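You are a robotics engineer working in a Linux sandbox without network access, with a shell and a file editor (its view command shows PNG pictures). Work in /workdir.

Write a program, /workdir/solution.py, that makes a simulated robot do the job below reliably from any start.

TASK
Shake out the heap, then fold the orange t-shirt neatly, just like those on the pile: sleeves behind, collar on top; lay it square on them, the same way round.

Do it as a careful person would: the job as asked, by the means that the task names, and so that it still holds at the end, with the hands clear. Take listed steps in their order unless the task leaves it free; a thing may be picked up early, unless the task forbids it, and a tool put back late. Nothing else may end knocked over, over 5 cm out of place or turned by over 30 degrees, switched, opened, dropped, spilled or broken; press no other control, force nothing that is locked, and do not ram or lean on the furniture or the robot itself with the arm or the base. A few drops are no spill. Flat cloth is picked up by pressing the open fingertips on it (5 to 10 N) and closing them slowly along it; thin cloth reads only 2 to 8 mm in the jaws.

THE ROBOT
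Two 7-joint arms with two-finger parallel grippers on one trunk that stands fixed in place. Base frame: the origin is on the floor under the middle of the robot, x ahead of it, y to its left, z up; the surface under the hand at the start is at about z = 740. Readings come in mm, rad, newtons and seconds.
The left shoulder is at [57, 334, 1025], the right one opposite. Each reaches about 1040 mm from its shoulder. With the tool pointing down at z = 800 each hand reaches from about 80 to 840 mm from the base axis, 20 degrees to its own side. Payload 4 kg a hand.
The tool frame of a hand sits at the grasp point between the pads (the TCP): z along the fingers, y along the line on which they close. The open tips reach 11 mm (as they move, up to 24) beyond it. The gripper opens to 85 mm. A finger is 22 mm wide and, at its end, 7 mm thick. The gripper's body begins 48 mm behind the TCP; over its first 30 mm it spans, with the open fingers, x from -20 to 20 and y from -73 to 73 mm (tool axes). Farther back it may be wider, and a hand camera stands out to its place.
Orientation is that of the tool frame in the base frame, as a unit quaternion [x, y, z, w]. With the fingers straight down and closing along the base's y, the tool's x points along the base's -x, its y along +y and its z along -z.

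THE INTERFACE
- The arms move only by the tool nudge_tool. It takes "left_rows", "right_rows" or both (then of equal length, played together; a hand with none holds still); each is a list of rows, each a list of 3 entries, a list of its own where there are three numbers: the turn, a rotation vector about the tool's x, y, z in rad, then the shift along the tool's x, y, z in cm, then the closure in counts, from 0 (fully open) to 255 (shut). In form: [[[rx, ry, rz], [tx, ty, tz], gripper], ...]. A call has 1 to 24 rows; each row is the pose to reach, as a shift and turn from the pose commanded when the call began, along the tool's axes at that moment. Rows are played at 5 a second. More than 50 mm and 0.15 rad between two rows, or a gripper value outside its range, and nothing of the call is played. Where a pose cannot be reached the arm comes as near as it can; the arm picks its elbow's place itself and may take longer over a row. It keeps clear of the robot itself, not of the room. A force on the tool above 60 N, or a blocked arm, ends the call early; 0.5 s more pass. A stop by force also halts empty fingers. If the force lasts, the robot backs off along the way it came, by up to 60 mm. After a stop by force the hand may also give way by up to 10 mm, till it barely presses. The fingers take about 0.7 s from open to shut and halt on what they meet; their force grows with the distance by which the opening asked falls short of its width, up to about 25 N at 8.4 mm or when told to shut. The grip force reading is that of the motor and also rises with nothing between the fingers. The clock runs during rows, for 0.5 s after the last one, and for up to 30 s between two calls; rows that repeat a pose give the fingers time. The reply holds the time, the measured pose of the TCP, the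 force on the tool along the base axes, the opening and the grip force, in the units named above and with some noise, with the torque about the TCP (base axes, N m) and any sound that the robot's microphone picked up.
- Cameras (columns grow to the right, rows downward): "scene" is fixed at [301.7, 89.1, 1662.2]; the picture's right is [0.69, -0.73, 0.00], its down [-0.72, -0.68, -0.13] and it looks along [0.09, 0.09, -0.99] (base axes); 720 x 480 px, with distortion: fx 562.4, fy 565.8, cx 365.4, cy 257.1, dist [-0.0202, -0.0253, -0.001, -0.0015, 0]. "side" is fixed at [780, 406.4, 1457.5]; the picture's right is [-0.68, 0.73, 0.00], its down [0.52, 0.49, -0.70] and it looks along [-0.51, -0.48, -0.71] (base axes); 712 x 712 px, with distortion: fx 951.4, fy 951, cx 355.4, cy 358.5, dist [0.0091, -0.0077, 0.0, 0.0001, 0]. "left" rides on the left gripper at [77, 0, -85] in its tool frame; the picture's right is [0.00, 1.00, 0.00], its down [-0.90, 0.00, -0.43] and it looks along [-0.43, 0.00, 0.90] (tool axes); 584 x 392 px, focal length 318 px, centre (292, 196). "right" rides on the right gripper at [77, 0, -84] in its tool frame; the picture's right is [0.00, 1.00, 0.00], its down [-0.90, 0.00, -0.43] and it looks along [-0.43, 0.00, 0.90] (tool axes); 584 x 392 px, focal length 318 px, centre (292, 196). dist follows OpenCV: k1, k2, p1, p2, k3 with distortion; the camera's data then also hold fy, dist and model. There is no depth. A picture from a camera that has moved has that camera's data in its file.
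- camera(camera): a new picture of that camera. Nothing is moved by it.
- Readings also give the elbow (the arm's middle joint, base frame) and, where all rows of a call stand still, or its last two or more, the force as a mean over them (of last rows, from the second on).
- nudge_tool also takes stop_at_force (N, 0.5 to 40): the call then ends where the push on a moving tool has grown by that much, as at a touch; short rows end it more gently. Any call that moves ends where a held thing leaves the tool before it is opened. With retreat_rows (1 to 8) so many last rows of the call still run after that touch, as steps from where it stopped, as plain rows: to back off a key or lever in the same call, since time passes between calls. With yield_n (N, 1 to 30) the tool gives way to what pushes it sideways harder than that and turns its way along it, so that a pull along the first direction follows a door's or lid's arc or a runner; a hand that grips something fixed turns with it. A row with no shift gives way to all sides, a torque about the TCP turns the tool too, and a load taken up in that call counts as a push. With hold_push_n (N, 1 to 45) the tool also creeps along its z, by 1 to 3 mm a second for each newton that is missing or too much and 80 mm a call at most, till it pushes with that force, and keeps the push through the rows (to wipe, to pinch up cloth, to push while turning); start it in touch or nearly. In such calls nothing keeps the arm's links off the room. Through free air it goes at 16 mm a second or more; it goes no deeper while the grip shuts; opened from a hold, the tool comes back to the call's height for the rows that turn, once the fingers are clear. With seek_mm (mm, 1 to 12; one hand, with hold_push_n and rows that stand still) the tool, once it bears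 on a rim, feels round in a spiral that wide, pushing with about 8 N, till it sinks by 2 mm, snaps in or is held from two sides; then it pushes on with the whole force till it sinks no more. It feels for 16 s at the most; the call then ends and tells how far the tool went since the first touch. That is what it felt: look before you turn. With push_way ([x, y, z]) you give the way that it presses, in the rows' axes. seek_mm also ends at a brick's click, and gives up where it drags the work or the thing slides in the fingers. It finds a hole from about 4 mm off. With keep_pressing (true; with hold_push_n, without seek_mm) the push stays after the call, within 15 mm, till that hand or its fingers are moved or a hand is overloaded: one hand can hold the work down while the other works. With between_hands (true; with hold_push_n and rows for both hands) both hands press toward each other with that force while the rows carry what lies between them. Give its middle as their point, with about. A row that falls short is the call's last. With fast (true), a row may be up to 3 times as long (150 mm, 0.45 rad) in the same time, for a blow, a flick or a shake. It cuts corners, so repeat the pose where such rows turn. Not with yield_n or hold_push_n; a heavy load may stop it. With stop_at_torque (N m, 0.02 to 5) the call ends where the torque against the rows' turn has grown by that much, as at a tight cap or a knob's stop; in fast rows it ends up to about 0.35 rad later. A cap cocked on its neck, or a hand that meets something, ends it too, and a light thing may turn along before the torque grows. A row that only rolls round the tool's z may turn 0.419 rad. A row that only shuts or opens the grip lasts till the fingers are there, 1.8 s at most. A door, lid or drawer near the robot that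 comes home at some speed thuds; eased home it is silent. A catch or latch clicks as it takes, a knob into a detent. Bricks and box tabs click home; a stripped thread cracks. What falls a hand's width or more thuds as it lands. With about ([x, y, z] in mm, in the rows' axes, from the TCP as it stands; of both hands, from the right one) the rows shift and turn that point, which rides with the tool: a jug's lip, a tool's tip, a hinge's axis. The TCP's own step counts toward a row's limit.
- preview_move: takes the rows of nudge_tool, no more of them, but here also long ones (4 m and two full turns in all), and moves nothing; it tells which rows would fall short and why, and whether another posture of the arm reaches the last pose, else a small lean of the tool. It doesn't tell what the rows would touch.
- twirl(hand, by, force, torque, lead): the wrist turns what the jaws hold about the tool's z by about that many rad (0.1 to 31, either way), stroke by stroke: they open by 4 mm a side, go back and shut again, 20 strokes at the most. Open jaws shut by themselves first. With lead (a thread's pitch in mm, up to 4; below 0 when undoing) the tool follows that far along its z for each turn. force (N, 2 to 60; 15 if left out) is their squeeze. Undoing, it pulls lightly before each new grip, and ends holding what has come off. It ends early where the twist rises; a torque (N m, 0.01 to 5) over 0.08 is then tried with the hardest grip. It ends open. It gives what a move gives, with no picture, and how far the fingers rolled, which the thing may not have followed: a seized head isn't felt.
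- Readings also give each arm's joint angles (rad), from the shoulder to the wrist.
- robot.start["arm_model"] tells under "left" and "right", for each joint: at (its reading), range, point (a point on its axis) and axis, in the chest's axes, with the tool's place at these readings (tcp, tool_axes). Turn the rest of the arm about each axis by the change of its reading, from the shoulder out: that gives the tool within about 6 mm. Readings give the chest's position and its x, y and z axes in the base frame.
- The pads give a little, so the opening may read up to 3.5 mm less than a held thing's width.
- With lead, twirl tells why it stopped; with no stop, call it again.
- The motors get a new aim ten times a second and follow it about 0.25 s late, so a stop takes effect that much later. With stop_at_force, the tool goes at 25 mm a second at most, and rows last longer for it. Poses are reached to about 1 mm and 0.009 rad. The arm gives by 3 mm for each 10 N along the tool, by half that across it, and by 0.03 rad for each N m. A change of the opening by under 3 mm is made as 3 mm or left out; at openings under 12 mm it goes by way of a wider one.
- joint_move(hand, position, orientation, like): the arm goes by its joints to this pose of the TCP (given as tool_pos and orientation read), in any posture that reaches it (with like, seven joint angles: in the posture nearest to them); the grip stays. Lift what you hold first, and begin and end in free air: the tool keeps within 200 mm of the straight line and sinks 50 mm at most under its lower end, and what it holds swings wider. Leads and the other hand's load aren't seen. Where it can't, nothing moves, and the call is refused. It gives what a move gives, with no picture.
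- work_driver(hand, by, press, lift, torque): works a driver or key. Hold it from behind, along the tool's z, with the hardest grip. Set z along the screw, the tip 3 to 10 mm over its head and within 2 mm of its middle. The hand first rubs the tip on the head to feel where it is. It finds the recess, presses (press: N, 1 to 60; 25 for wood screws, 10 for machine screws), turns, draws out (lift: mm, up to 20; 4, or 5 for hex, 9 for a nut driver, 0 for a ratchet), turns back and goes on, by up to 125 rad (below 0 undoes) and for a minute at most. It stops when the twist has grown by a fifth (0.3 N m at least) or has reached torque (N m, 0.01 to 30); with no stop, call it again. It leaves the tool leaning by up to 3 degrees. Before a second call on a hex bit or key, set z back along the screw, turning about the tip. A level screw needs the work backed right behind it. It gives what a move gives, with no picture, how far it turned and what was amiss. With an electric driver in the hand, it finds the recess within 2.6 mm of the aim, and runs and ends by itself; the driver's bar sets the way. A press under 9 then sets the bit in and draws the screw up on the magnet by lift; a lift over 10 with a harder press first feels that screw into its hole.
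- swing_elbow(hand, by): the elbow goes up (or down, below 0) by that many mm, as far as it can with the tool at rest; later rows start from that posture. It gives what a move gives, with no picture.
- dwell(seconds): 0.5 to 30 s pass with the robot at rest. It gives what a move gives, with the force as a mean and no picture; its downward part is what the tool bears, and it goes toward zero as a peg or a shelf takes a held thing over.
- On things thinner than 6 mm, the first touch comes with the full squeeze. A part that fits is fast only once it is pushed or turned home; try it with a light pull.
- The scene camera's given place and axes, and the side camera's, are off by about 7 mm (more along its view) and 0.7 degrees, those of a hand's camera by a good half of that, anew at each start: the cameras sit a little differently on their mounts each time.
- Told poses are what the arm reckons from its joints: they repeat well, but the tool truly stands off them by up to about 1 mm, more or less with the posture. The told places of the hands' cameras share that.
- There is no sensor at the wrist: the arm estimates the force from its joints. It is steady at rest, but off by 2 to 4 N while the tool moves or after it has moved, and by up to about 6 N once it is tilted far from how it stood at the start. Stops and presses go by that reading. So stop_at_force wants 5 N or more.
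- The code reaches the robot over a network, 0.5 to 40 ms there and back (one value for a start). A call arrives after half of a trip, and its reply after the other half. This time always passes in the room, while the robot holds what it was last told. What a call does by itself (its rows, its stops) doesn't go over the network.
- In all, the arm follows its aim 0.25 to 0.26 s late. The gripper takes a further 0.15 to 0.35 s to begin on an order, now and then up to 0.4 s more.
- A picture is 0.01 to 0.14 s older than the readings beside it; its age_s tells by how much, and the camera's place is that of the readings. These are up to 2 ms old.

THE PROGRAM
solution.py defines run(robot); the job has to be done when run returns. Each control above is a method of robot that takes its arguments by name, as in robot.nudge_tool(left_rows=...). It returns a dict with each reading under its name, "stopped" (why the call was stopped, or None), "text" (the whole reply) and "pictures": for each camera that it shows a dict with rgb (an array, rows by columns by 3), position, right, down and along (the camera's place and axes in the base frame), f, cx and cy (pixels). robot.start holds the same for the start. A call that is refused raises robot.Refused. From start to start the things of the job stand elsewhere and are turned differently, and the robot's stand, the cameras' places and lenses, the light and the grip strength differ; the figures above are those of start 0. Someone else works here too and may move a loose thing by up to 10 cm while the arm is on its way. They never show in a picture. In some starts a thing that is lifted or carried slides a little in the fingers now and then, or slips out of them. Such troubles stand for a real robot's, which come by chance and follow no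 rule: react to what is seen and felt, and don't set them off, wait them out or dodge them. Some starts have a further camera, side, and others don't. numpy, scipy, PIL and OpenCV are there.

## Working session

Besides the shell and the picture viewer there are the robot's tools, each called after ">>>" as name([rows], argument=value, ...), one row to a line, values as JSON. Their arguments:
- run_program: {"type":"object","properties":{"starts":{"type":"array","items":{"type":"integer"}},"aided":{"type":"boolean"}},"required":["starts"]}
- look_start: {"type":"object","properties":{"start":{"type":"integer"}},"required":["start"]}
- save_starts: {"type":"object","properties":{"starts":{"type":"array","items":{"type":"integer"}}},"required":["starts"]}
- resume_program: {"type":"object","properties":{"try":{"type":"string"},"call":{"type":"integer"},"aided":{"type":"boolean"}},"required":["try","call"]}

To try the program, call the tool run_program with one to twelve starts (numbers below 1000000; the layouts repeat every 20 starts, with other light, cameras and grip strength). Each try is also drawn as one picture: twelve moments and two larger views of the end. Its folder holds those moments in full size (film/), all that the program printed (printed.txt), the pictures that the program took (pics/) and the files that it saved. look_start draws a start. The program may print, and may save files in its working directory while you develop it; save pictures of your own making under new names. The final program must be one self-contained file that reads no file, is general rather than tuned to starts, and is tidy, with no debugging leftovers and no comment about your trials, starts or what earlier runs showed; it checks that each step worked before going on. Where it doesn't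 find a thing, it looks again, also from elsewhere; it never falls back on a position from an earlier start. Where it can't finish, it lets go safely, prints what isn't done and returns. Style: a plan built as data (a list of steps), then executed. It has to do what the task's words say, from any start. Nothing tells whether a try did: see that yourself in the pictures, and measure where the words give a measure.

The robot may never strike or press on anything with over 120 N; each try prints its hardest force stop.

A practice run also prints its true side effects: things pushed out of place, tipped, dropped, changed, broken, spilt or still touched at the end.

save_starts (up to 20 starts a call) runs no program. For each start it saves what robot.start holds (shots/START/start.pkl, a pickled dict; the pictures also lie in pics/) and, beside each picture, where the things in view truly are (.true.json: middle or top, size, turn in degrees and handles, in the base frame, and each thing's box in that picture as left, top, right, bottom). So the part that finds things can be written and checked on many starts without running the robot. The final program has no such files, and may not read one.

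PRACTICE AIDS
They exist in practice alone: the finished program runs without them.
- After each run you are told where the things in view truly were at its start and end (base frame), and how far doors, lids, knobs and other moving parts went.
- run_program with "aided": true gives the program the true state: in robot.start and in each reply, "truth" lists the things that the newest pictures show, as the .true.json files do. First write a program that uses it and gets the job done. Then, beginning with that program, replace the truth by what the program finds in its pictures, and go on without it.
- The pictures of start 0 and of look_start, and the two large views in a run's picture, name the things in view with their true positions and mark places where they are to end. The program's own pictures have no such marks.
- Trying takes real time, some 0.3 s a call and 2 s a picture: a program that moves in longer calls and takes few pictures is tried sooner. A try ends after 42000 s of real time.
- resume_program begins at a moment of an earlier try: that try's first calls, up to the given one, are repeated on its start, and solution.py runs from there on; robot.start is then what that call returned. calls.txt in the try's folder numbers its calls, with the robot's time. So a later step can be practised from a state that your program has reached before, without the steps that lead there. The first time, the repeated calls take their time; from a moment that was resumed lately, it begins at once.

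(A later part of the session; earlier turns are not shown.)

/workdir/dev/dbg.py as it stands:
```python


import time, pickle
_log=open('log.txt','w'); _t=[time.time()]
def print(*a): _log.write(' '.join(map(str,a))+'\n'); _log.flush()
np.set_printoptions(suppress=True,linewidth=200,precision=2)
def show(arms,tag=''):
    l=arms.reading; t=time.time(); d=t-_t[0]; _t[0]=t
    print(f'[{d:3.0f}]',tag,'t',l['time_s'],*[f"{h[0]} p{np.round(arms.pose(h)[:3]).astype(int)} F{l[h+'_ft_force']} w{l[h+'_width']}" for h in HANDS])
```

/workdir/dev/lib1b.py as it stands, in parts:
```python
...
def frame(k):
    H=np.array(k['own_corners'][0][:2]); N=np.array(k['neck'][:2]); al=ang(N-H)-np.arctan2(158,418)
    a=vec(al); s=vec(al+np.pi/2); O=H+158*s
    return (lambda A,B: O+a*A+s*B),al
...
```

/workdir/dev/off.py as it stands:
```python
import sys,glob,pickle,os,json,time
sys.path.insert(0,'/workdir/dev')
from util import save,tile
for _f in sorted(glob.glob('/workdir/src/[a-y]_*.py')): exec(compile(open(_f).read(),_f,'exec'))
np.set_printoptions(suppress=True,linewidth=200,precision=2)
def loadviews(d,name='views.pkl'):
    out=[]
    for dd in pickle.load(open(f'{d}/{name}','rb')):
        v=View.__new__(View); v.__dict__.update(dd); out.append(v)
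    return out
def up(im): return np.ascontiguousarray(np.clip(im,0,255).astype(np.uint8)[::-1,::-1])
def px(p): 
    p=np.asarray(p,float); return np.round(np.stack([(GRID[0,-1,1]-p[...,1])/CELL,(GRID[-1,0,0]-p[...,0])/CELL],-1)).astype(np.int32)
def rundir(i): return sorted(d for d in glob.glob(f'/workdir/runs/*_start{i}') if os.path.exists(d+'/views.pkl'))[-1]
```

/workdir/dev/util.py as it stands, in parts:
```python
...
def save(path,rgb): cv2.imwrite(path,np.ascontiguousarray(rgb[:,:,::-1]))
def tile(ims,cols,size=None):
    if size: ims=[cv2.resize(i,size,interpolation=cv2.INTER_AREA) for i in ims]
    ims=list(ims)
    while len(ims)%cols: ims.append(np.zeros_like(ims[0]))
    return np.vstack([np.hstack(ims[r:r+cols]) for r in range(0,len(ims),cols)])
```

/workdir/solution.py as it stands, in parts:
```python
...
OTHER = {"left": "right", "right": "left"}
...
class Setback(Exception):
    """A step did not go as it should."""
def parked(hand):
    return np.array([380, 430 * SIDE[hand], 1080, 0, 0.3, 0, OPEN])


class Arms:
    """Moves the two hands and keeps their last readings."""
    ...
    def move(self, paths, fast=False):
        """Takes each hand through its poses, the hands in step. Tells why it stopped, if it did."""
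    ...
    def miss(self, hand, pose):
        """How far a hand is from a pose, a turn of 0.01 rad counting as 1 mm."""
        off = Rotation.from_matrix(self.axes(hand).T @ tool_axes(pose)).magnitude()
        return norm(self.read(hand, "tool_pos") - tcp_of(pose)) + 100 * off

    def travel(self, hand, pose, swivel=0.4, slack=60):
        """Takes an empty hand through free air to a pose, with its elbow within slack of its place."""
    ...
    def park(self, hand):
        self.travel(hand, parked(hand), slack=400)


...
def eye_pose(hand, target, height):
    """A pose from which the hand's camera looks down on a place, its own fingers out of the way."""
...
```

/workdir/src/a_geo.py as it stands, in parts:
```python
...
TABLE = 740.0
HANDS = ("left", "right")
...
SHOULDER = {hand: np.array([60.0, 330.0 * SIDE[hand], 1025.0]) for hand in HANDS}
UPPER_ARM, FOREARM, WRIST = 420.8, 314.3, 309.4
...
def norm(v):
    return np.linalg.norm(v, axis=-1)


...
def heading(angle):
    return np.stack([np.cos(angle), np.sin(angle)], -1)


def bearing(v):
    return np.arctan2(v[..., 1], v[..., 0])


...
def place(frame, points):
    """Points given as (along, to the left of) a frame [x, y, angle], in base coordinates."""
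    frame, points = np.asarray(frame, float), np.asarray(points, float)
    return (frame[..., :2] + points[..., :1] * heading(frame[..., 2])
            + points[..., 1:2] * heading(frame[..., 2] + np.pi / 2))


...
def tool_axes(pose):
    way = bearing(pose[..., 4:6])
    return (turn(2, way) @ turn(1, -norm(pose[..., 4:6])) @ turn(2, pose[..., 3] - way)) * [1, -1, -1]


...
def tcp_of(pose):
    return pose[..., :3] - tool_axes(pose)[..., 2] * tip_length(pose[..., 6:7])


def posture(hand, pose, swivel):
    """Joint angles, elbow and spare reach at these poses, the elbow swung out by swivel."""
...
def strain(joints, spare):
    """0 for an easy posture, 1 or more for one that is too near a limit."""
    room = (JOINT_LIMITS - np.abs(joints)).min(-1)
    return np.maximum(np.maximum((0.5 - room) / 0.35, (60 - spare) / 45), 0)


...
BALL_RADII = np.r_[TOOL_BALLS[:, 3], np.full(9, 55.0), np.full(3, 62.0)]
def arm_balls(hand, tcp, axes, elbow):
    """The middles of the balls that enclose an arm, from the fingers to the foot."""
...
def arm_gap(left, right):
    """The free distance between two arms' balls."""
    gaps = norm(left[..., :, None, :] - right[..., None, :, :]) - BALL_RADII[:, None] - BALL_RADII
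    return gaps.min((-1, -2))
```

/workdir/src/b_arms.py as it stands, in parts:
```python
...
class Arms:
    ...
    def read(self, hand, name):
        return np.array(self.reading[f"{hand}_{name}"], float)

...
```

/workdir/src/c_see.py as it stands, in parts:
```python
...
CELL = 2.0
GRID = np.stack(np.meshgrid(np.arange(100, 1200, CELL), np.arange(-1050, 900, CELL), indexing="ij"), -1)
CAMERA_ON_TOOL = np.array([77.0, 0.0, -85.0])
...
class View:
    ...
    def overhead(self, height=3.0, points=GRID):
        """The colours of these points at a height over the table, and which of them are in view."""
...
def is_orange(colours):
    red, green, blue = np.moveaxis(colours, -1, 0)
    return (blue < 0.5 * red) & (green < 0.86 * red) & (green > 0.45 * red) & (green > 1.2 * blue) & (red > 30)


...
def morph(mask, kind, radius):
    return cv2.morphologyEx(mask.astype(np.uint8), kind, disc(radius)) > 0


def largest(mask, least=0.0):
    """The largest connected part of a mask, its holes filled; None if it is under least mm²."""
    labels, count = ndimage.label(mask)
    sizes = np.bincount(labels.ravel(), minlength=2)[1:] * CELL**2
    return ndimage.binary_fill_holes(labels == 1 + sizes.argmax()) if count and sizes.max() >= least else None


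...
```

```bash
cd /workdir; cat >> src/c_see.py <<'E'


def bare_table(colours, seen, known):
    """The even, colourless surfaces of a view that belong with the cells known to be table."""
    shade = cv2.GaussianBlur(np.log(colours + 10), (0, 0), 1.0)
    slope = np.hypot(*np.gradient(shade, CELL, axis=(0, 1))).max(-1)
    tint = shade - shade.mean(-1, keepdims=True)
    even = seen & (slope < 0.014)
    if not (even & known).any():
        return even & known
    even &= norm(tint - np.median(tint[even & known], axis=0)) < 0.07
    labels, count = ndimage.label(morph(even, cv2.MORPH_OPEN, 10))
    shares = np.bincount(labels[known], minlength=count + 1)
    sizes = np.bincount(labels.ravel())
    shares[0] = 0
    belongs = (shares >= max(shares.max(), 1)) | (shares > 0.6 * sizes)
    return morph(morph(belongs[labels], cv2.MORPH_CLOSE, 10), cv2.MORPH_DILATE, 4)


class Chart:
    """Where the table is bare, from all views so far; the newest view counts."""

    def __init__(self):
        self.bare = np.zeros(GRID.shape[:2], bool)
        self.taken = np.zeros(GRID.shape[:2], bool)

    def update(self, view, shirt):
        colours, seen = view.overhead(0.0)
        cloth = morph(morph(is_orange(colours) & seen, cv2.MORPH_OPEN, 6), cv2.MORPH_DILATE, 24) \
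            & morph(shirt, cv2.MORPH_DILATE, 80)
        known = self.bare if self.bare.any() else morph(shirt, cv2.MORPH_DILATE, 80)
        table = bare_table(colours, seen & ~cloth, known)
        judged = morph(seen & ~cloth, cv2.MORPH_ERODE, 10)
        self.bare = np.where(judged, table, self.bare | table)
        self.taken = np.where(judged, ~table, self.taken & ~table)

    def free(self):
        hull = np.zeros(GRID.shape[:2], np.uint8)
        cv2.fillConvexPoly(hull, cv2.convexHull(cv2.findNonZero(self.bare.astype(np.uint8))), 1)
        return (hull > 0) & ~self.taken
E
cat > /tmp/m.py <<'E'
exec(open('/workdir/dev/off.py').read())
ims=[]
for i in range(20):
    vs=loadviews(rundir(i)); ch=Chart(); mos=np.zeros(GRID.shape[:2]+(3,),np.float32)
    col,seen=vs[0].overhead(30); shirt=largest(morph(is_orange(col)&seen,cv2.MORPH_OPEN,6),6000)
    t=time.time()
    for v in vs[4:]:
        ch.update(v,shirt); col,seen=v.overhead(0); mos[seen]=col[seen]
    f=ch.free(); pickle.dump(f,open(f'/workdir/view/free{i}.pkl','wb'))
    mos[f]=mos[f]*0.7+np.array([0,70,0])
    ims.append(up(mos))
print(time.time()-t)
save('/workdir/view/a.png',tile(ims,4,(487,275)))
E
python /tmp/m.py
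```

```text
0.8718585968017578
```

View /workdir/view/a.png

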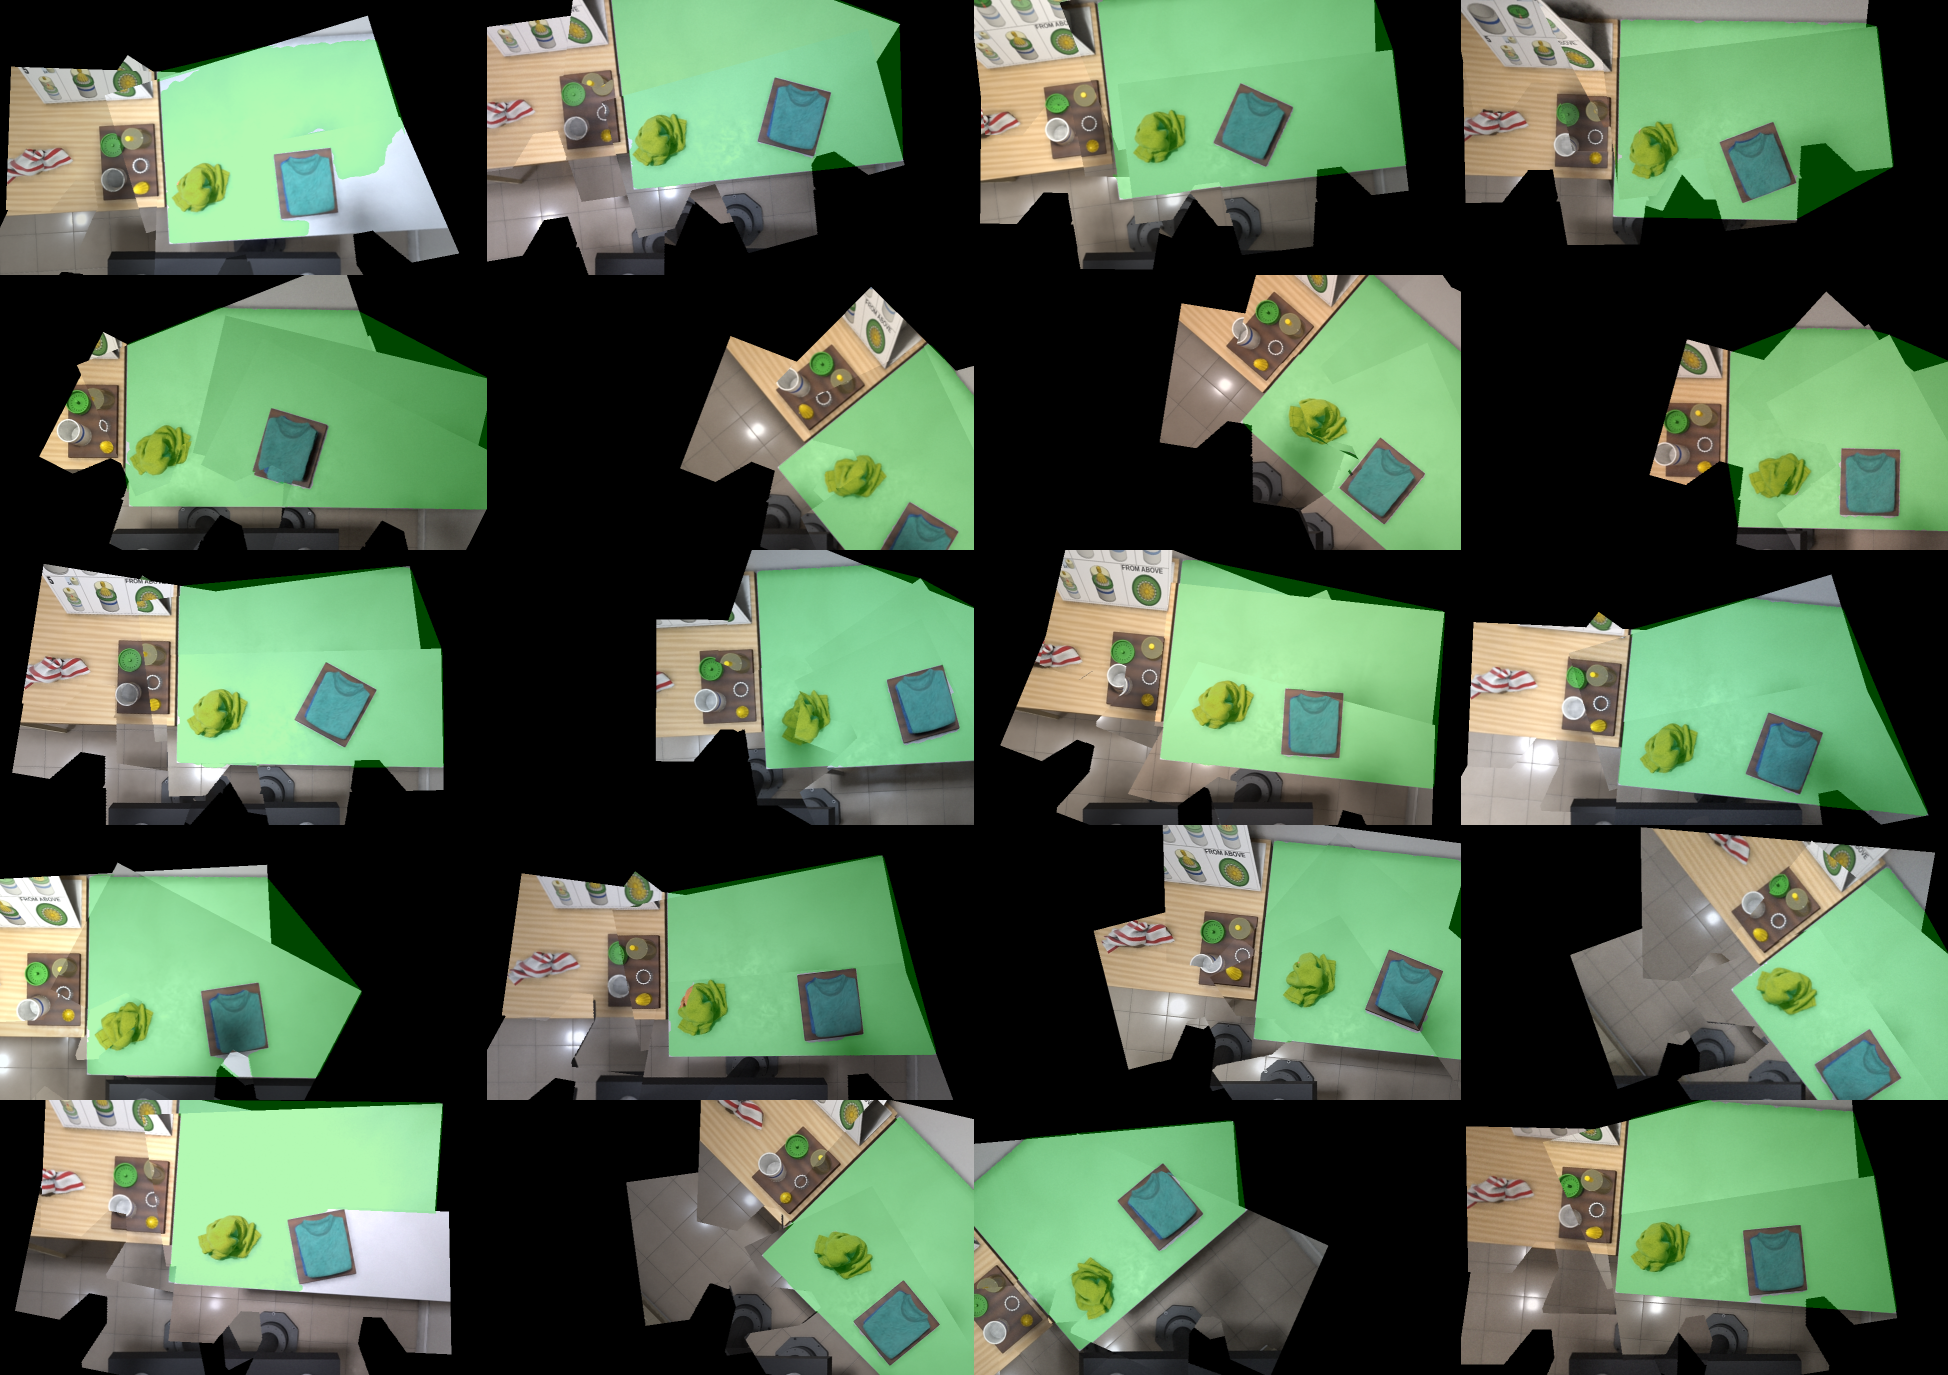

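```bash
cd /workdir; python - <<'E'
s=open('src/c_see.py').read()
i=s.index('def bare_table')
s=s[:i]+'''def sort_surfaces(colours, seen, known):
    """The bare table in a view (even, grey and joined to what is known of it), and the coloured things."""
    shade = cv2.GaussianBlur(np.log(colours + 10), (0, 0), 1.0)
    even = seen & (np.hypot(*np.gradient(shade, CELL, axis=(0, 1))).max(-1) < 0.014)
    tint = shade - shade.mean(-1, keepdims=True)
    sample = tint[even & known & (colours.max(-1) < 250)]
    colouring = np.minimum(norm(tint), norm(tint - (np.median(sample, axis=0) if len(sample) else 0)))
    labels, count = ndimage.label(morph(even & (colouring < 0.08), cv2.MORPH_OPEN, 10))
    shares = np.bincount(labels[known], minlength=count + 1)
    shares[0] = 0
    belongs = (shares >= max(shares.max(), 1)) | (shares > 0.6 * np.bincount(labels.ravel()))
    table = morph(morph(belongs[labels], cv2.MORPH_CLOSE, 10), cv2.MORPH_DILATE, 4)
    return table, morph(morph(seen & (colouring > 0.2), cv2.MORPH_OPEN, 6), cv2.MORPH_CLOSE, 12)


def clearance(mask):
    """For each cell, how far it lies inside the mask; below 0 outside it."""
    inside, outside = (cv2.distanceTransform(m.astype(np.uint8), cv2.DIST_L2, 5) for m in (mask, ~mask))
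    return np.clip((inside - outside) * CELL, -500, 500)


def sample(field, points):
    index = np.round((points[..., :2] - GRID[0, 0]) / CELL).astype(int)
    return field[np.clip(index[..., 0], 0, field.shape[0] - 1), np.clip(index[..., 1], 0, field.shape[1] - 1)]


class Chart:
    """Where the table is free and where other things stand; the newest view of a place counts."""

    def __init__(self):
        self.bare = np.zeros(GRID.shape[:2], bool)
        self.things = np.zeros(GRID.shape[:2], bool)
        self.to_edge = self.to_things = self.room = None

    def update(self, view, shirt):
        colours, seen = view.overhead(0.0)
        around = morph(shirt, cv2.MORPH_DILATE, 80)
        seen &= ~(morph(morph(is_orange(colours), cv2.MORPH_OPEN, 6), cv2.MORPH_DILATE, 16) & around)
        table, things = sort_surfaces(colours, seen, self.bare | (around & ~self.bare.any()))
        self.bare |= table
        self.things = np.where(morph(seen, cv2.MORPH_ERODE, 10), things, self.things & ~table)
        top = np.zeros(GRID.shape[:2], np.uint8)
        if self.bare.any():
            cv2.fillConvexPoly(top, cv2.convexHull(cv2.findNonZero(self.bare.astype(np.uint8))), 1)
        self.to_edge, self.to_things = clearance(top > 0), clearance(~self.things)
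        self.room = np.minimum(self.to_edge, self.to_things)
'''
s=s.replace('np.arange(100, 1200, CELL), np.arange(-1050, 900, CELL)','np.arange(0, 1200, CELL), np.arange(-1100, 1100, CELL)')
open('src/c_see.py','w').write(s)
E
cat > /tmp/m.py <<'E'
exec(open('/workdir/dev/off.py').read())
ims=[]
for i in range(20):
    vs=loadviews(rundir(i)); ch=Chart(); mos=np.zeros(GRID.shape[:2]+(3,),np.float32)
    col,seen=vs[0].overhead(30); shirt=largest(morph(is_orange(col)&seen,cv2.MORPH_OPEN,6),6000)
    t=time.time()
    for v in vs[4:]:
        ch.update(v,shirt); col,seen=v.overhead(0); mos[seen]=col[seen]
    pickle.dump((ch.__dict__,mos.astype(np.uint8)),open(f'/workdir/view/chart{i}.pkl','wb'))
    f=ch.room>0
    mos[f]=mos[f]*0.7+np.array([0,70,0]); mos[ch.things]=mos[ch.things]*0.5+np.array([120,0,60])
    ims.append(up(mos))
print(time.time()-t)
save('/workdir/view/a.png',tile(ims,4,(440,240)))
E
python /tmp/m.py
```

```text
1.1604697704315186
```

View /workdir/view/a.png

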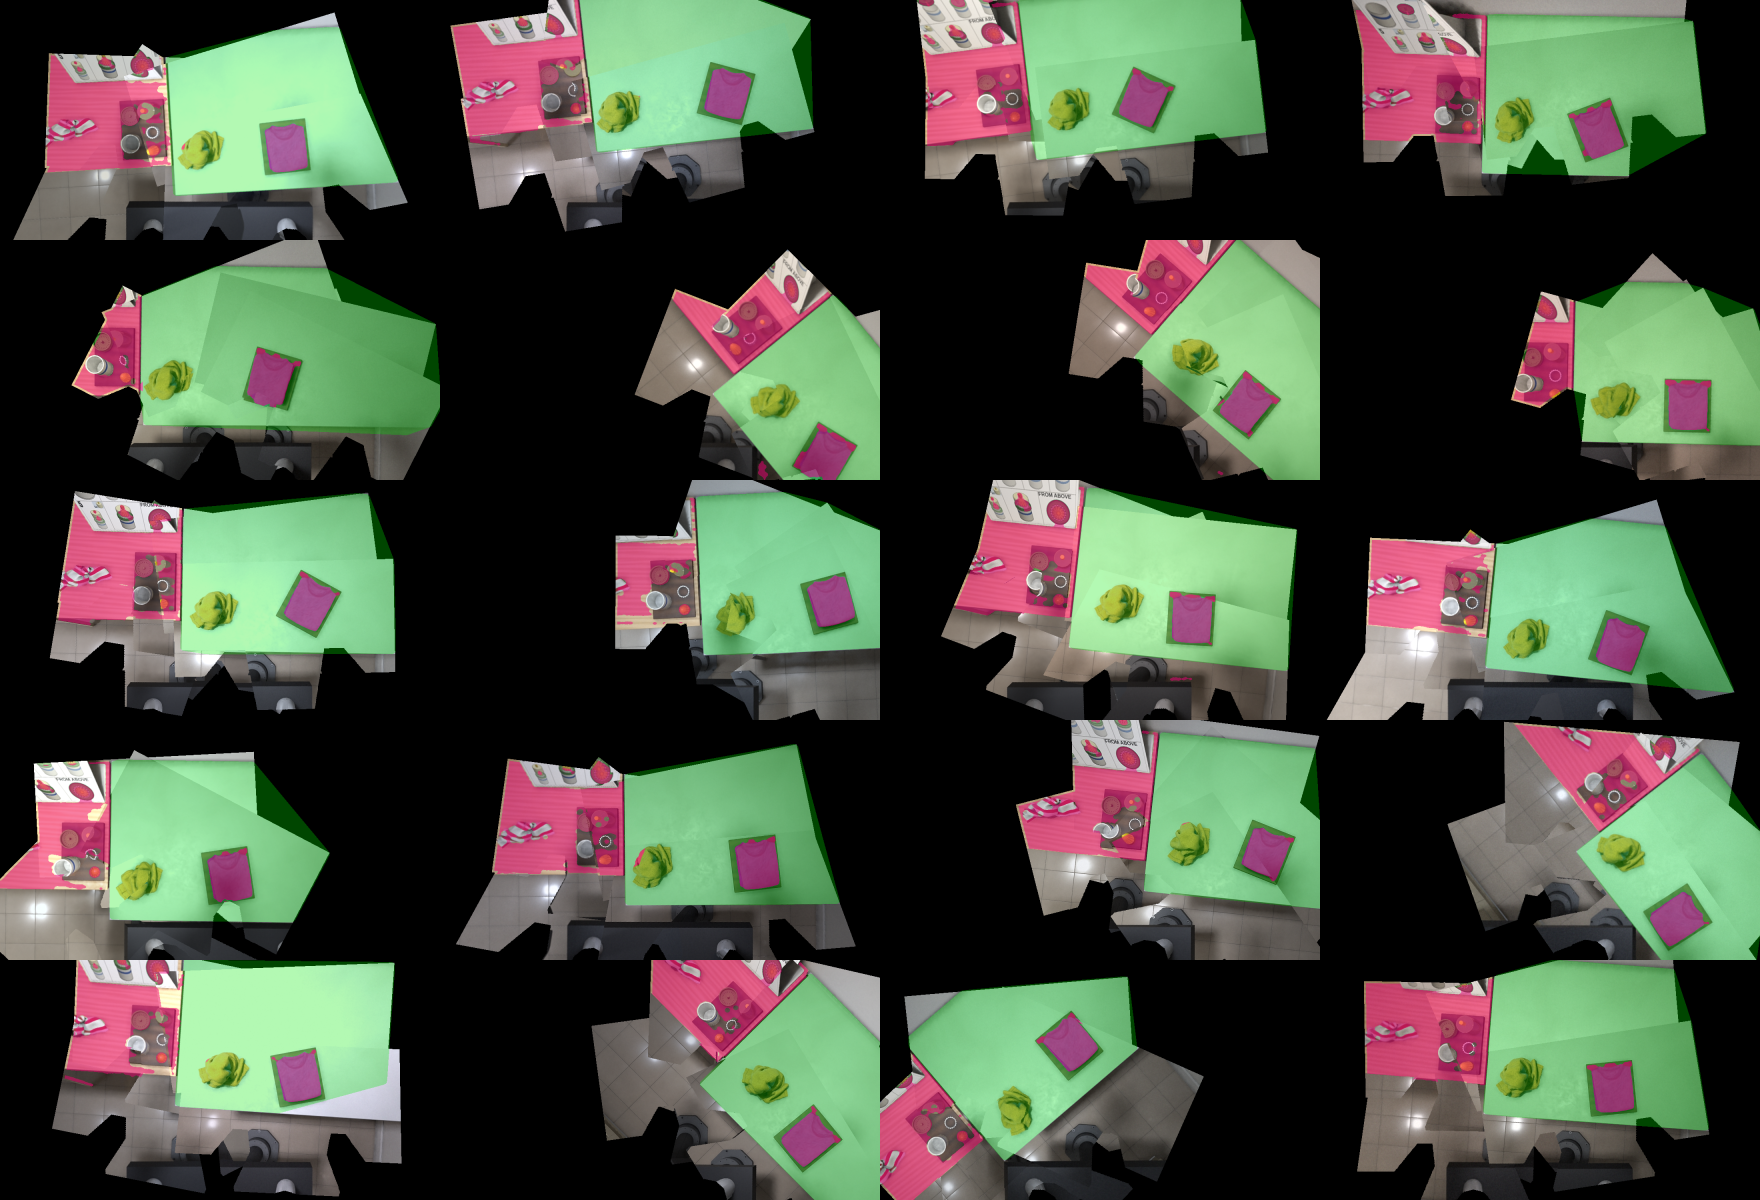

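```bash
cd /workdir; python - <<'E'
s=open('src/c_see.py').read()
s=s.replace('''    """The bare table in a view (even, grey and joined to what is known of it), and the coloured things."""''','''    """The bare table in a view (even, grey and joined to what is known of it), and how coloured and light all is."""''')
s=s.replace('''    return table, morph(morph(seen & (colouring > 0.2), cv2.MORPH_OPEN, 6), cv2.MORPH_CLOSE, 12)
''','''    lightness = shade.mean(-1)
    return table, colouring, lightness - (np.median(lightness[table]) if table.any() else 0)
''')
i=s.index('class Chart')
s=s[:i]+'''class Chart:
    """Where the table is free and where other things stand; the newest view of a thing counts."""

    def __init__(self):
        self.votes = np.zeros(GRID.shape[:2], int)
        self.coloured = np.zeros(GRID.shape[:2], bool)
        self.dark = np.zeros(GRID.shape[:2], bool)
        self.to_things = self.room = None

    def update(self, view, shirt):
        colours, seen = view.overhead(0.0)
        around = morph(shirt, cv2.MORPH_DILATE, 80)
        seen &= ~(morph(morph(is_orange(colours), cv2.MORPH_OPEN, 6), cv2.MORPH_DILATE, 16) & around)
        known = self.votes > 0 if self.votes.any() else around
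        table, colouring, lightness = sort_surfaces(colours, seen, known)
        judged = morph(seen, cv2.MORPH_ERODE, 10)
        self.votes += judged * np.where(table, 1, -1)
        self.coloured = np.where(judged, ~table & (colouring > 0.16), self.coloured)
        self.dark = np.where(judged, ~table & (lightness < -0.55), self.dark)
        top = np.zeros(GRID.shape[:2], np.uint8)
        bare = largest(morph(self.votes > 0, cv2.MORPH_OPEN, 16))
        if bare is not None:
            cv2.fillConvexPoly(top, cv2.convexHull(cv2.findNonZero(bare.astype(np.uint8))), 1)
        things = morph(self.coloured | (self.dark & (top > 0)), cv2.MORPH_OPEN, 8)
        self.to_things = clearance(~ndimage.binary_fill_holes(morph(things, cv2.MORPH_CLOSE, 40)))
        self.room = np.minimum(clearance(top > 0), self.to_things)
'''
open('src/c_see.py','w').write(s)
E
sed -i 's/mos\[ch.things\]=mos\[ch.things\]/th=ch.to_things<0; mos[th]=mos[th]/' /tmp/m.py; cp /tmp/m.py dev/charts.py; python /tmp/m.py
```

```text
1.4415535926818848
```

View /workdir/view/a.png

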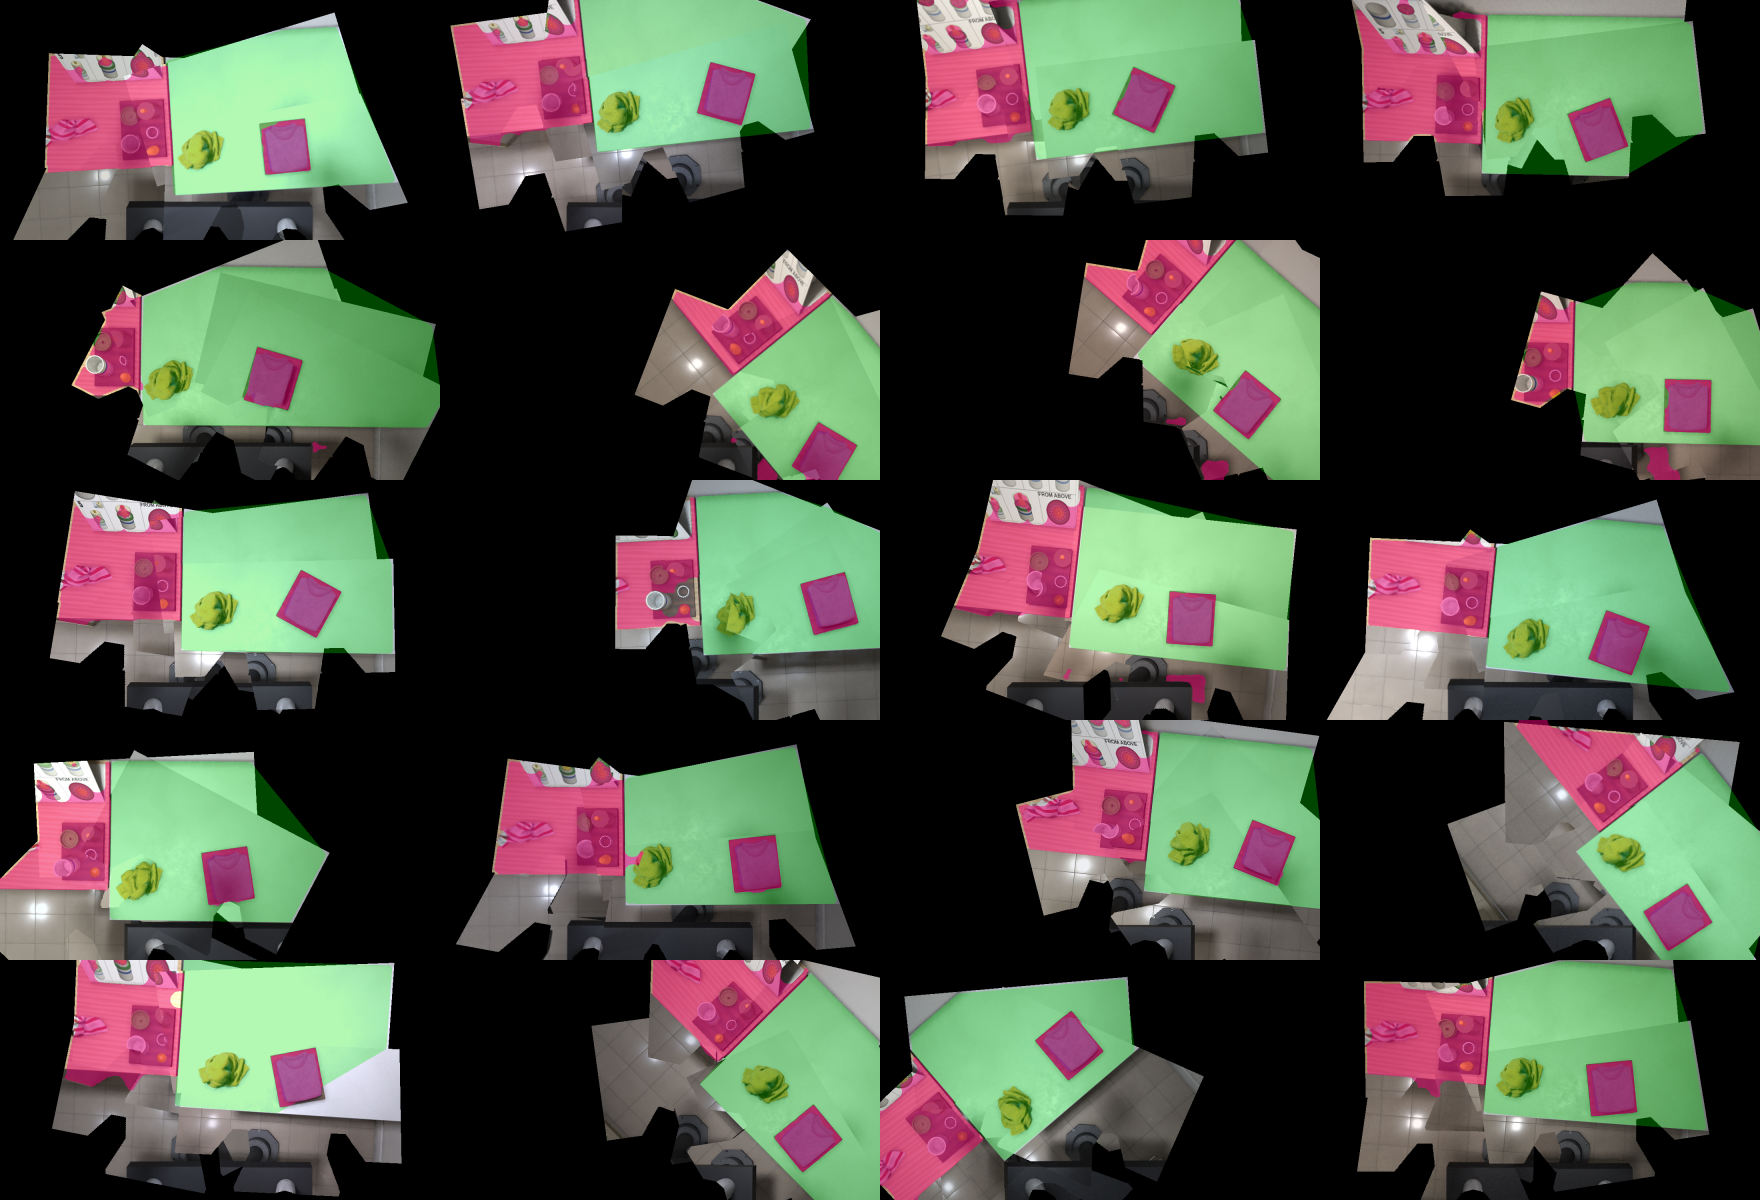

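```bash
cd /workdir; cat > src/d_plan.py <<'E'


# ---------------------------------------------------------------- planning
# A track is what one hand's fingertips have to do: rows of
# [x, y, height over the table, bearing of the pinched ridge, opening, grounded].
# Where it is grounded both fingertips have to meet the table alike.

WRIST_TO_TIP = WRIST + 24
EASY_SPAN = 680.0
THING_HEIGHT = 85.0
NO_WAY = 100.0


def lean_needed(hand, track, way):
    """The least lean toward a bearing that brings the wrist within easy reach."""
    offset, rise = track[..., :2] - SHOULDER[hand][:2], TABLE + track[..., 2] - SHOULDER[hand][2]
    ahead = np.maximum((offset * heading(way)).sum(-1), 1.0)
    excess = (norm(offset)**2 + rise**2 + WRIST_TO_TIP**2 - EASY_SPAN**2) / (2 * WRIST_TO_TIP)
    lean = np.arcsin(np.clip(excess / np.hypot(ahead, rise), -1, 1)) + np.arctan2(rise, ahead)
    return np.clip(np.maximum(lean, (track[..., 2] - 220) / 450), 0, np.where(track[..., 2] < 120, 1.05, 1.5))


def follow(hand, track, twist, slant):
    """The poses for a track, with the hand twisted off the ridge and slanted toward its camera."""
    yaw = track[..., 3] + twist
    way = np.where(track[..., 5] > 0, yaw, bearing(track[..., :2] - SHOULDER[hand][:2]))
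    lean = lean_needed(hand, track, way)[..., None] * heading(way) + np.asarray(slant)[..., None] * heading(yaw)
    height = TABLE + track[..., 2] + 10 * np.sin(norm(lean))
    return np.stack(np.broadcast_arrays(track[..., 0], track[..., 1], height, yaw,
                                        lean[..., 0], lean[..., 1], track[..., 4]), -1)


STYLES = np.array([(twist, slant, swivel) for twist in np.arange(-12, 12) * np.pi / 12
                   for slant in (0, -0.3, 0.3) for swivel in (0.45, 0.0, 0.9)])


def styles_for(hand, track, fussiness, chart, keep=12):
    """The best ways for one hand to follow a track: their costs, styles and arm balls."""
    twist, slant, swivel = STYLES.T[..., None]
    poses = follow(hand, track, twist, slant)
    joints, elbows, spare = posture(hand, poses, swivel)
    balls = arm_balls(hand, tcp_of(poses), tool_axes(poses), elbows)
    worst = strain(joints, spare).max(-1)
    swing = np.abs(np.diff(joints[..., 4:], axis=1)).max((1, 2))
    low = balls[..., 2] - BALL_RADII - TABLE
    crowding = np.minimum(BALL_RADII - sample(chart.to_things, balls), THING_HEIGHT - low).max((1, 2))
    cost = (fussiness * np.sin(twist[:, 0])**2 + 0.3 * np.abs(slant[:, 0]) + 0.2 * np.abs(swivel[:, 0] - 0.45)
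            + (norm(poses[..., 4:6]) * track[:, 5]).max(-1)**4 + 2 * worst**2 + 0.1 * np.abs(joints[..., 6]).max(-1)
            + (np.maximum(crowding, 0) / 25)**2 + NO_WAY * ((worst > 1) | (swing > 2) | (low[..., 2:].min((1, 2)) < 0)))
    best = np.argsort(cost)[:keep]
    return cost[best], STYLES[best], balls[best]


def share_out(tracks, fussiness, chart, orders=(HANDS, HANDS[::-1])):
    """Gives two tracks to the hands. Returns the cost and, by hand, its track and style."""
    best = NO_WAY, None
    for order in orders:
        given = dict(zip(order, tracks))
        if any((norm(track[:, :2] - SHOULDER[hand][:2]) > 1060).any() for hand, track in given.items()):
            continue
        (left_costs, left_styles, left_balls), (right_costs, right_styles, right_balls) = (
            styles_for(hand, given[hand], fussiness, chart) for hand in HANDS)
        gaps = arm_gap(left_balls[:, None], right_balls).min(-1)
        costs = left_costs[:, None] + right_costs + (np.maximum(50 - gaps, 0) / 30)**2 + NO_WAY * (gaps < 10)
        i, j = np.unravel_index(costs.argmin(), costs.shape)
        if costs[i, j] < best[0]:
            best = costs[i, j], {"left": (given["left"], left_styles[i]), "right": (given["right"], right_styles[j])}
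    return best
E
cat > /tmp/p.py <<'E'
exec(open('/workdir/dev/off.py').read())
def chart(i):
    c=Chart(); d,mos=pickle.load(open(f'/workdir/view/chart{i}.pkl','rb')); c.__dict__.update(d); return c,mos
def track(frame,rows):
    r=np.array(rows,float); return np.c_[place(frame,r[:,:2]),r[:,2],r[:,3]+frame[2],r[:,4:]]
def side(f,g): return [track(f,[[a,g*s0,0,0,36,1],[a,g*(s0+s1)/2,45,0,0,0],[a,g*s1,10,0,0,0]]) for a,s0,s1 in ((20,148,58),(330,168,38))]
def half(f): return [track(f,[[400,s,0,np.pi/2,40,1],[200,s,160,np.pi/2,0,0],[0,s,25,np.pi/2,0,0]]) for s in (62,-62)]
def lay(f): return [track(f,[[a,s,z,np.pi/2,0,0] for a,z in ((430,430),(200,140),(12,14))]) for s in (145,-145)]
FLAT=np.array([(a,s) for a,w in ((0,160),(130,160),(260,170),(300,215),(350,215),(400,110),(425,50)) for s in (-w,0,w)],float)
STRIP=np.array([(a,s) for a in (0,140,280,425) for s in (-95,0,95)],float)
if __name__=='__main__':
  i=int(sys.argv[1]); ch,mos=chart(i)
  F=np.stack(np.meshgrid(np.arange(100,1000,40.),np.arange(-900,900,40.),np.radians(np.arange(-180,180,15.)),indexing='ij'),-1).reshape(-1,3)
  def ok(shape,m):
    P=place(F[:,None],shape); mid=place(F,[210,0])
    return (sample(ch.room,P).min(-1)>m)&(np.maximum(*[norm(mid-SHOULDER[h][:2]) for h in HANDS])<1060)
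  A=F[ok(FLAT,0)]; B=F[ok(STRIP,5)]
  print(len(A),len(B)); t=time.time()
  for f in A[::max(1,len(A)//10)]: share_out(side(f,1),1,ch)
  print((time.time()-t)/10)
E
cp /tmp/p.py dev/p0.py; python /tmp/p.py 9;python /tmp/p.py 5;python /tmp/p.py 0
```

```text
156 395
0.010166501998901368
23 107
0.01210176944732666
184 931
0.017658185958862305
```

```bash
cd /workdir; cat > dev/p1.py <<'E'
__name__='x'; exec(open('/workdir/dev/p0.py').read())
def tabframe(ch):
    m=(ch.room>0)|(ch.to_things<0)&False
    return None
for i in map(int,sys.argv[1:]):
    ch,mos=chart(i); t=time.time()
    F=np.stack(np.meshgrid(np.arange(100,1000,30.),np.arange(-900,900,30.),np.radians(np.arange(-180,180,12.)),indexing='ij'),-1).reshape(-1,3)
    P=place(F[:,None],FLAT); mid=place(F,[210,0])
    rm=sample(ch.room,P).min(-1)
    k=(rm>-12)&(np.maximum(*[norm(mid-SHOULDER[h][:2]) for h in HANDS])<1060); A=F[k]; rm=rm[k]
    C=np.array([[share_out(lay(f),0,ch,[HANDS])[0],share_out(side(f,1),1,ch)[0],share_out(side(f,-1),1,ch)[0],share_out(half(f),2,ch)[0]] for f in A])
    pickle.dump((A,C,rm),open(f'/workdir/view/C{i}.pkl','wb'))
    print(i,len(A),'feasible',(C<99).sum(0),f'{time.time()-t:.0f}s')
    for name,cols in (('all',[0,1,2,3]),('lay+sides',[0,1,2]),('lay+L',[0,1]),('lay+R',[0,2]),('sides+half',[1,2,3])):
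        s=C[:,cols].sum(1)+(np.maximum(15-rm,0)/20)**2; j=s.argmin()
        if s[j]<99: print('   ',name,(s<99).sum(),A[j,:2],round(np.degrees(A[j,2])),C[j],round(rm[j]))
        if name=='all' and s[j]<6: break
E
(python dev/p1.py 0 1 2 3 4 5 6 7 8 9 > /tmp/o1 &  python dev/p1.py 10 11 12 13 14 15 16 17 18 19 > /tmp/o2; wait); cat /tmp/o1 /tmp/o2
```

```text
0 780 feasible [425 742 720 306] 43s
    all 168 [610. 210.] -96 [0.3  0.39 0.22 1.44] 4
1 1315 feasible [238 745 741 219] 53s
    all 72 [730. 300.] -96 [0.29 1.59 0.21 2.35] 8
2 738 feasible [100 336 327  62] 22s
    all 20 [460.  60.] 12 [0.23 0.21 0.43 5.03] 8
    lay+sides 85 [460.  60.] 12 [0.23 0.21 0.43 5.03] 8
    lay+L 85 [460.  60.] 12 [0.23 0.21 0.43 5.03] 8
    lay+R 100 [550. 150.] -12 [  0.21 100.     0.29 100.  ] 26
    sides+half 42 [880.  90.] -180 [100.     0.47   0.59   0.57] 3
3 781 feasible [199 572 536 183] 42s
    all 89 [ 580. -150.] 96 [0.21 0.22 0.46 1.93] 2
4 1577 feasible [ 790 1454 1406  676] 97s
    all 327 [550. 330.] -96 [0.2  0.25 0.37 0.45] 32
5 105 feasible [ 5 74 57  1] 2s
    lay+L 5 [ 220. -720.] 36 [  1.71   1.46 100.   100.  ] 23
6 81 feasible [17 60 59  9] 2s
    lay+L 16 [ 490. -660.] 48 [  0.26   0.84 100.   100.  ] 21
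7 728 feasible [203 593 561 185] 23s
    all 53 [ 460. -600.] 84 [0.2  0.43 0.71 1.35] -2
8 926 feasible [423 857 828 395] 56s
    all 170 [ 550. -270.] 84 [0.15 0.21 0.39 0.99] 25
9 537 feasible [ 90 368 374  53] 13s
    all 4 [ 340. -420.] 0 [0.18 0.35 2.04 2.96] 2
10 883 feasible [323 768 716 289] 39s
    all 109 [580. 120.] -96 [0.51 0.81 0.21 0.81] 8
11 1594 feasible [ 929 1543 1514  637] 100s
    all 339 [580. 180.] -96 [0.2  0.29 0.2  0.45] 62
12 990 feasible [441 942 942 461] 58s
    all 230 [580. 510.] -96 [0.25 0.43 0.21 1.01] 4
13 860 feasible [501 851 841 401] 58s
    all 222 [ 550. -330.] 96 [0.2  0.37 0.25 0.62] 2
14 167 feasible [ 25 120 107   1] 4s
    lay+sides 5 [ 340. -420.] -12 [  0.93   0.27   1.66 100.  ] -4
    lay+L 25 [ 370. -480.] 0 [  0.29   0.56 100.   100.  ] 8
    lay+R 5 [ 340. -420.] -12 [  0.93   0.27   1.66 100.  ] -4
15 123 feasible [30 99 83 26] 3s
    lay+L 29 [ 340. -630.] 24 [  0.2    1.1  100.     3.13] 13
16 873 feasible [126 468 499 119] 31s
    all 45 [ 640. -240.] 84 [0.25 0.18 1.12 2.63] -2
17 67 feasible [15 51 50  9] 2s
    lay+L 14 [ 460. -690.] 48 [  0.29   0.87 100.   100.  ] 6
18 446 feasible [ 76 347 316  88] 12s
    all 3 [490. 630.] -72 [0.22 3.39 0.29 3.12] -4
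    lay+sides 7 [340. 420.] 12 [  1.16   1.66   0.28 100.  ] -3
    lay+L 7 [340. 420.] 12 [  1.16   1.66   0.28 100.  ] -3
    lay+R 74 [490. 660.] -60 [  0.3  100.     0.37 100.  ] 25
    sides+half 11 [610. 240.] 120 [100.     0.57   2.41   2.82] 10
19 1315 feasible [302 874 891 282] 59s
    all 125 [ 610. -210.] 84 [0.24 0.16 0.7  1.49] 8
```

```bash
cd /workdir; cat > src/e_do.py <<'E'


# ---------------------------------------------------------------- handling
# A job gives each working hand its track and the style in which it follows it.

HOVER = 110.0


def track_in(frame, rows):
    """Rows of [along, left, height, ridge, opening, grounded] in a frame, as a track."""
    rows = np.array(rows, float)
    return np.c_[place(frame, rows[:, :2]), rows[:, 2], rows[:, 3] + frame[2], rows[:, 4:]]


def poses_of(job, rows=slice(None)):
    return {hand: follow(hand, track[rows], *style[:2]) for hand, (track, style) in job.items()}


def raised(pose, rise, opening=None):
    return np.r_[pose[:2], pose[2] + rise, pose[3:6], pose[6] if opening is None else opening]


def approach(arms, job):
    """Brings the hands over the starts of their tracks, the one that is out already first."""
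    starts = poses_of(job, 0)
    for hand in sorted(HANDS, key=lambda hand: (hand in job, -arms.miss(hand, parked(hand)))):
        if hand in job:
            arms.travel(hand, raised(starts[hand], HOVER), job[hand][1][2])
        else:
            arms.park(hand)


def press(arms, job):
    """Sets the open fingertips down on the cloth."""
    starts = poses_of(job, 0)
    trouble = arms.move({hand: [raised(pose, rise) for rise in (30, 14, 3, 0)] for hand, pose in starts.items()})
    if trouble:
        raise Setback(f"the fingers did not get down on the cloth: {trouble}")


def pinch(arms, job):
    """Closes the pressed fingertips along the cloth and makes sure that they hold it."""
    arms.move({hand: [raised(pose, rise, 0) for rise in (1.5, 1.8, 2.1)] for hand, pose in poses_of(job, 0).items()})


def carry(arms, job, rows=slice(1, None)):
    trouble = arms.move(poses_of(job, rows))
    if trouble:
        raise Setback(f"the cloth did not come along: {trouble}")


def let_go(arms, away, opening=30):
    """Opens the fingers and draws each hand up and away by its shift."""
    paths = {}
    for hand, shift in away.items():
        pose, shift = arms.pose(hand), np.r_[shift, np.zeros(5)]
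        paths[hand] = [raised(pose, rise, max(opening, pose[6])) + part * shift
                       for rise, part in ((1, 0), (2, 0), (3, 0), (25, 0.5), (HOVER, 1))]
    if arms.move(paths):
        arms.move({hand: path[-1] for hand, path in paths.items()})


def arc(frame, start, end, ridge, opening, rise, landing, steps=8):
    """The track that pinches the cloth at one place of a frame and turns it over to another."""
    start, end, time = np.array(start, float), np.array(end, float), np.linspace(0, 1, steps + 1)[1:]
    part = 0.25 * (1 - np.cos(np.pi * time)) + 0.5 * time
    heights = 2 + landing * time + rise * norm(end - start) / 2 * np.sin(np.pi * time)
    return track_in(frame, [[*start, 0, ridge, opening, 1]]
                    + [[*(start + p * (end - start)), h, ridge, 0, 0] for p, h in zip(part, heights)])
E
cat >> dev/dbg.py <<'E'
def shirt_truth(rep):
    t=rep.get('truth')
    if isinstance(t,dict): t=t.get('things',t)
    for k in t or []:
        if 'orange' in k['name']: return k
def snap(arms,*cams):
    k=None
    for c in cams: k=shirt_truth(arms.robot.camera(camera=c)) or k
    if k: print('   truth',np.array(k['own_corners'],int).tolist(),'neck',k['neck'],'open',k['lies_open'],'top',k['top_z'])
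    return k
def tframe(k):
    H=np.array(k['own_corners'][0][:2]); N=np.array(k['neck'][:2]); al=bearing(N-H)-np.arctan2(158,418)
    return np.r_[H+158*heading(al+np.pi/2),al]
def peek(arms,P,hand='right',H=480):
    arms.park(OTHER[hand]); arms.travel(hand,eye_pose(hand,np.asarray(P,float),H),slack=400); return snap(arms,hand)
class NoChart: to_things=np.full(GRID.shape[:2],500.); room=to_things
def fix(arms):
    for h in HANDS: arms.opening[h]=float(np.clip(arms.read(h,'width'),0,85))
E
cat > dev/x1.py <<'E'
def run(robot):
    arms=Arms(robot); fix(arms); f=np.array([270.,-14,np.radians(2.9)])
    for g,ridge in ((1,(np.pi/2,np.pi/2)),(-1,(-np.pi/4,np.pi/4))):
        tr=[arc(f,(22,g*148),(22,g*52),ridge[0],32,0.85,8),arc(f,(330,g*(168 if g>0 else 180)),(330,g*(32 if g>0 else 20)),ridge[1],32,0.85,8)]
        c,job=share_out(tr,20,NoChart); print(c,{h:j[1] for h,j in job.items()})
        approach(arms,job); show(arms,'hover'); press(arms,job); show(arms,'pressed'); pinch(arms,job); show(arms,'pinched'); snap(arms,'side')
        carry(arms,job); show(arms,'over'); let_go(arms,{h:-g*50*heading(f[2]+np.pi/2) for h in HANDS}); show(arms,'free')
        peek(arms,place(f,[210,0])); snap(arms,'side')
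E
cat > dev/mk.sh <<'E'
#!/bin/sh
cd /workdir; cat src/[a-y]_*.py dev/dbg.py dev/$1.py > solution.py; python -c "import ast;ast.parse(open('solution.py').read())"
E
chmod +x dev/mk.sh; dev/mk.sh x1
```

```text
(no output)
```

>>> resume_program(try="006_start0", call=39, aided=true)

```text
start 0: the program ran to its end; ended at 96 s after 23 calls; force stops 0; side effects: none; picture: runs/021_start0/film.png
truly, at the start (base frame, mm): small orange t-shirt middle [448.0, 87.0, 772.0], its own corners (two of the hem, then the upper outer ends) [[527.0, 85.0, 741.0], [454.0, 83.0, 741.0], [408.0, 190.0, 741.0], [496.0, 6.0, 741.0]], the middle of its top edge [366.0, 118.0, 745.0], 20% lying open; squeezer cover middle [641.0, 326.0, 785.0], turned -87.0 degrees; pip ring middle [538.0, 324.0, 759.0], turned -87.0 degrees; squeezer cone middle [451.0, 319.0, 773.0], turned -87.0 degrees; squeezer beaker middle [490.0, 425.0, 787.0], turned -87.0 degrees; squeezer board middle [553.0, 381.0, 746.0], turned -87.0 degrees; squeezer strainer middle [615.0, 438.0, 765.0], turned -87.0 degrees; folded teal t-shirt middle [461.0, -328.0, 783.0], turned -82.0 degrees; folded blue t-shirt middle [472.0, -320.0, 762.0], turned -85.0 degrees; linen board middle [465.0, -322.0, 746.0], turned -84.0 degrees; citrus squeezer leaflet middle [890.0, 505.0, 873.0], turned -87.0 degrees
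truly, at the end (base frame, mm): small orange t-shirt middle [488.0, -3.0, 749.0], its own corners (two of the hem, then the upper outer ends) [[268.0, -53.0, 750.0], [282.0, 29.0, 765.0], [588.0, 63.0, 761.0], [618.0, -46.0, 761.0]], the middle of its top edge [686.0, 10.0, 742.0], 47% lying open; squeezer beaker middle [490.0, 425.0, 787.0], turned -87.0 degrees; squeezer cone middle [451.0, 319.0, 773.0], turned -87.0 degrees; pip ring middle [538.0, 324.0, 759.0], turned -87.0 degrees; squeezer board middle [553.0, 381.0, 746.0], turned -87.0 degrees; squeezer strainer middle [615.0, 438.0, 765.0], turned -87.0 degrees; squeezer cover middle [641.0, 326.0, 785.0], turned -87.0 degrees; folded teal t-shirt middle [461.0, -328.0, 783.0], turned -82.0 degrees; folded blue t-shirt middle [472.0, -320.0, 762.0], turned -85.0 degrees
```

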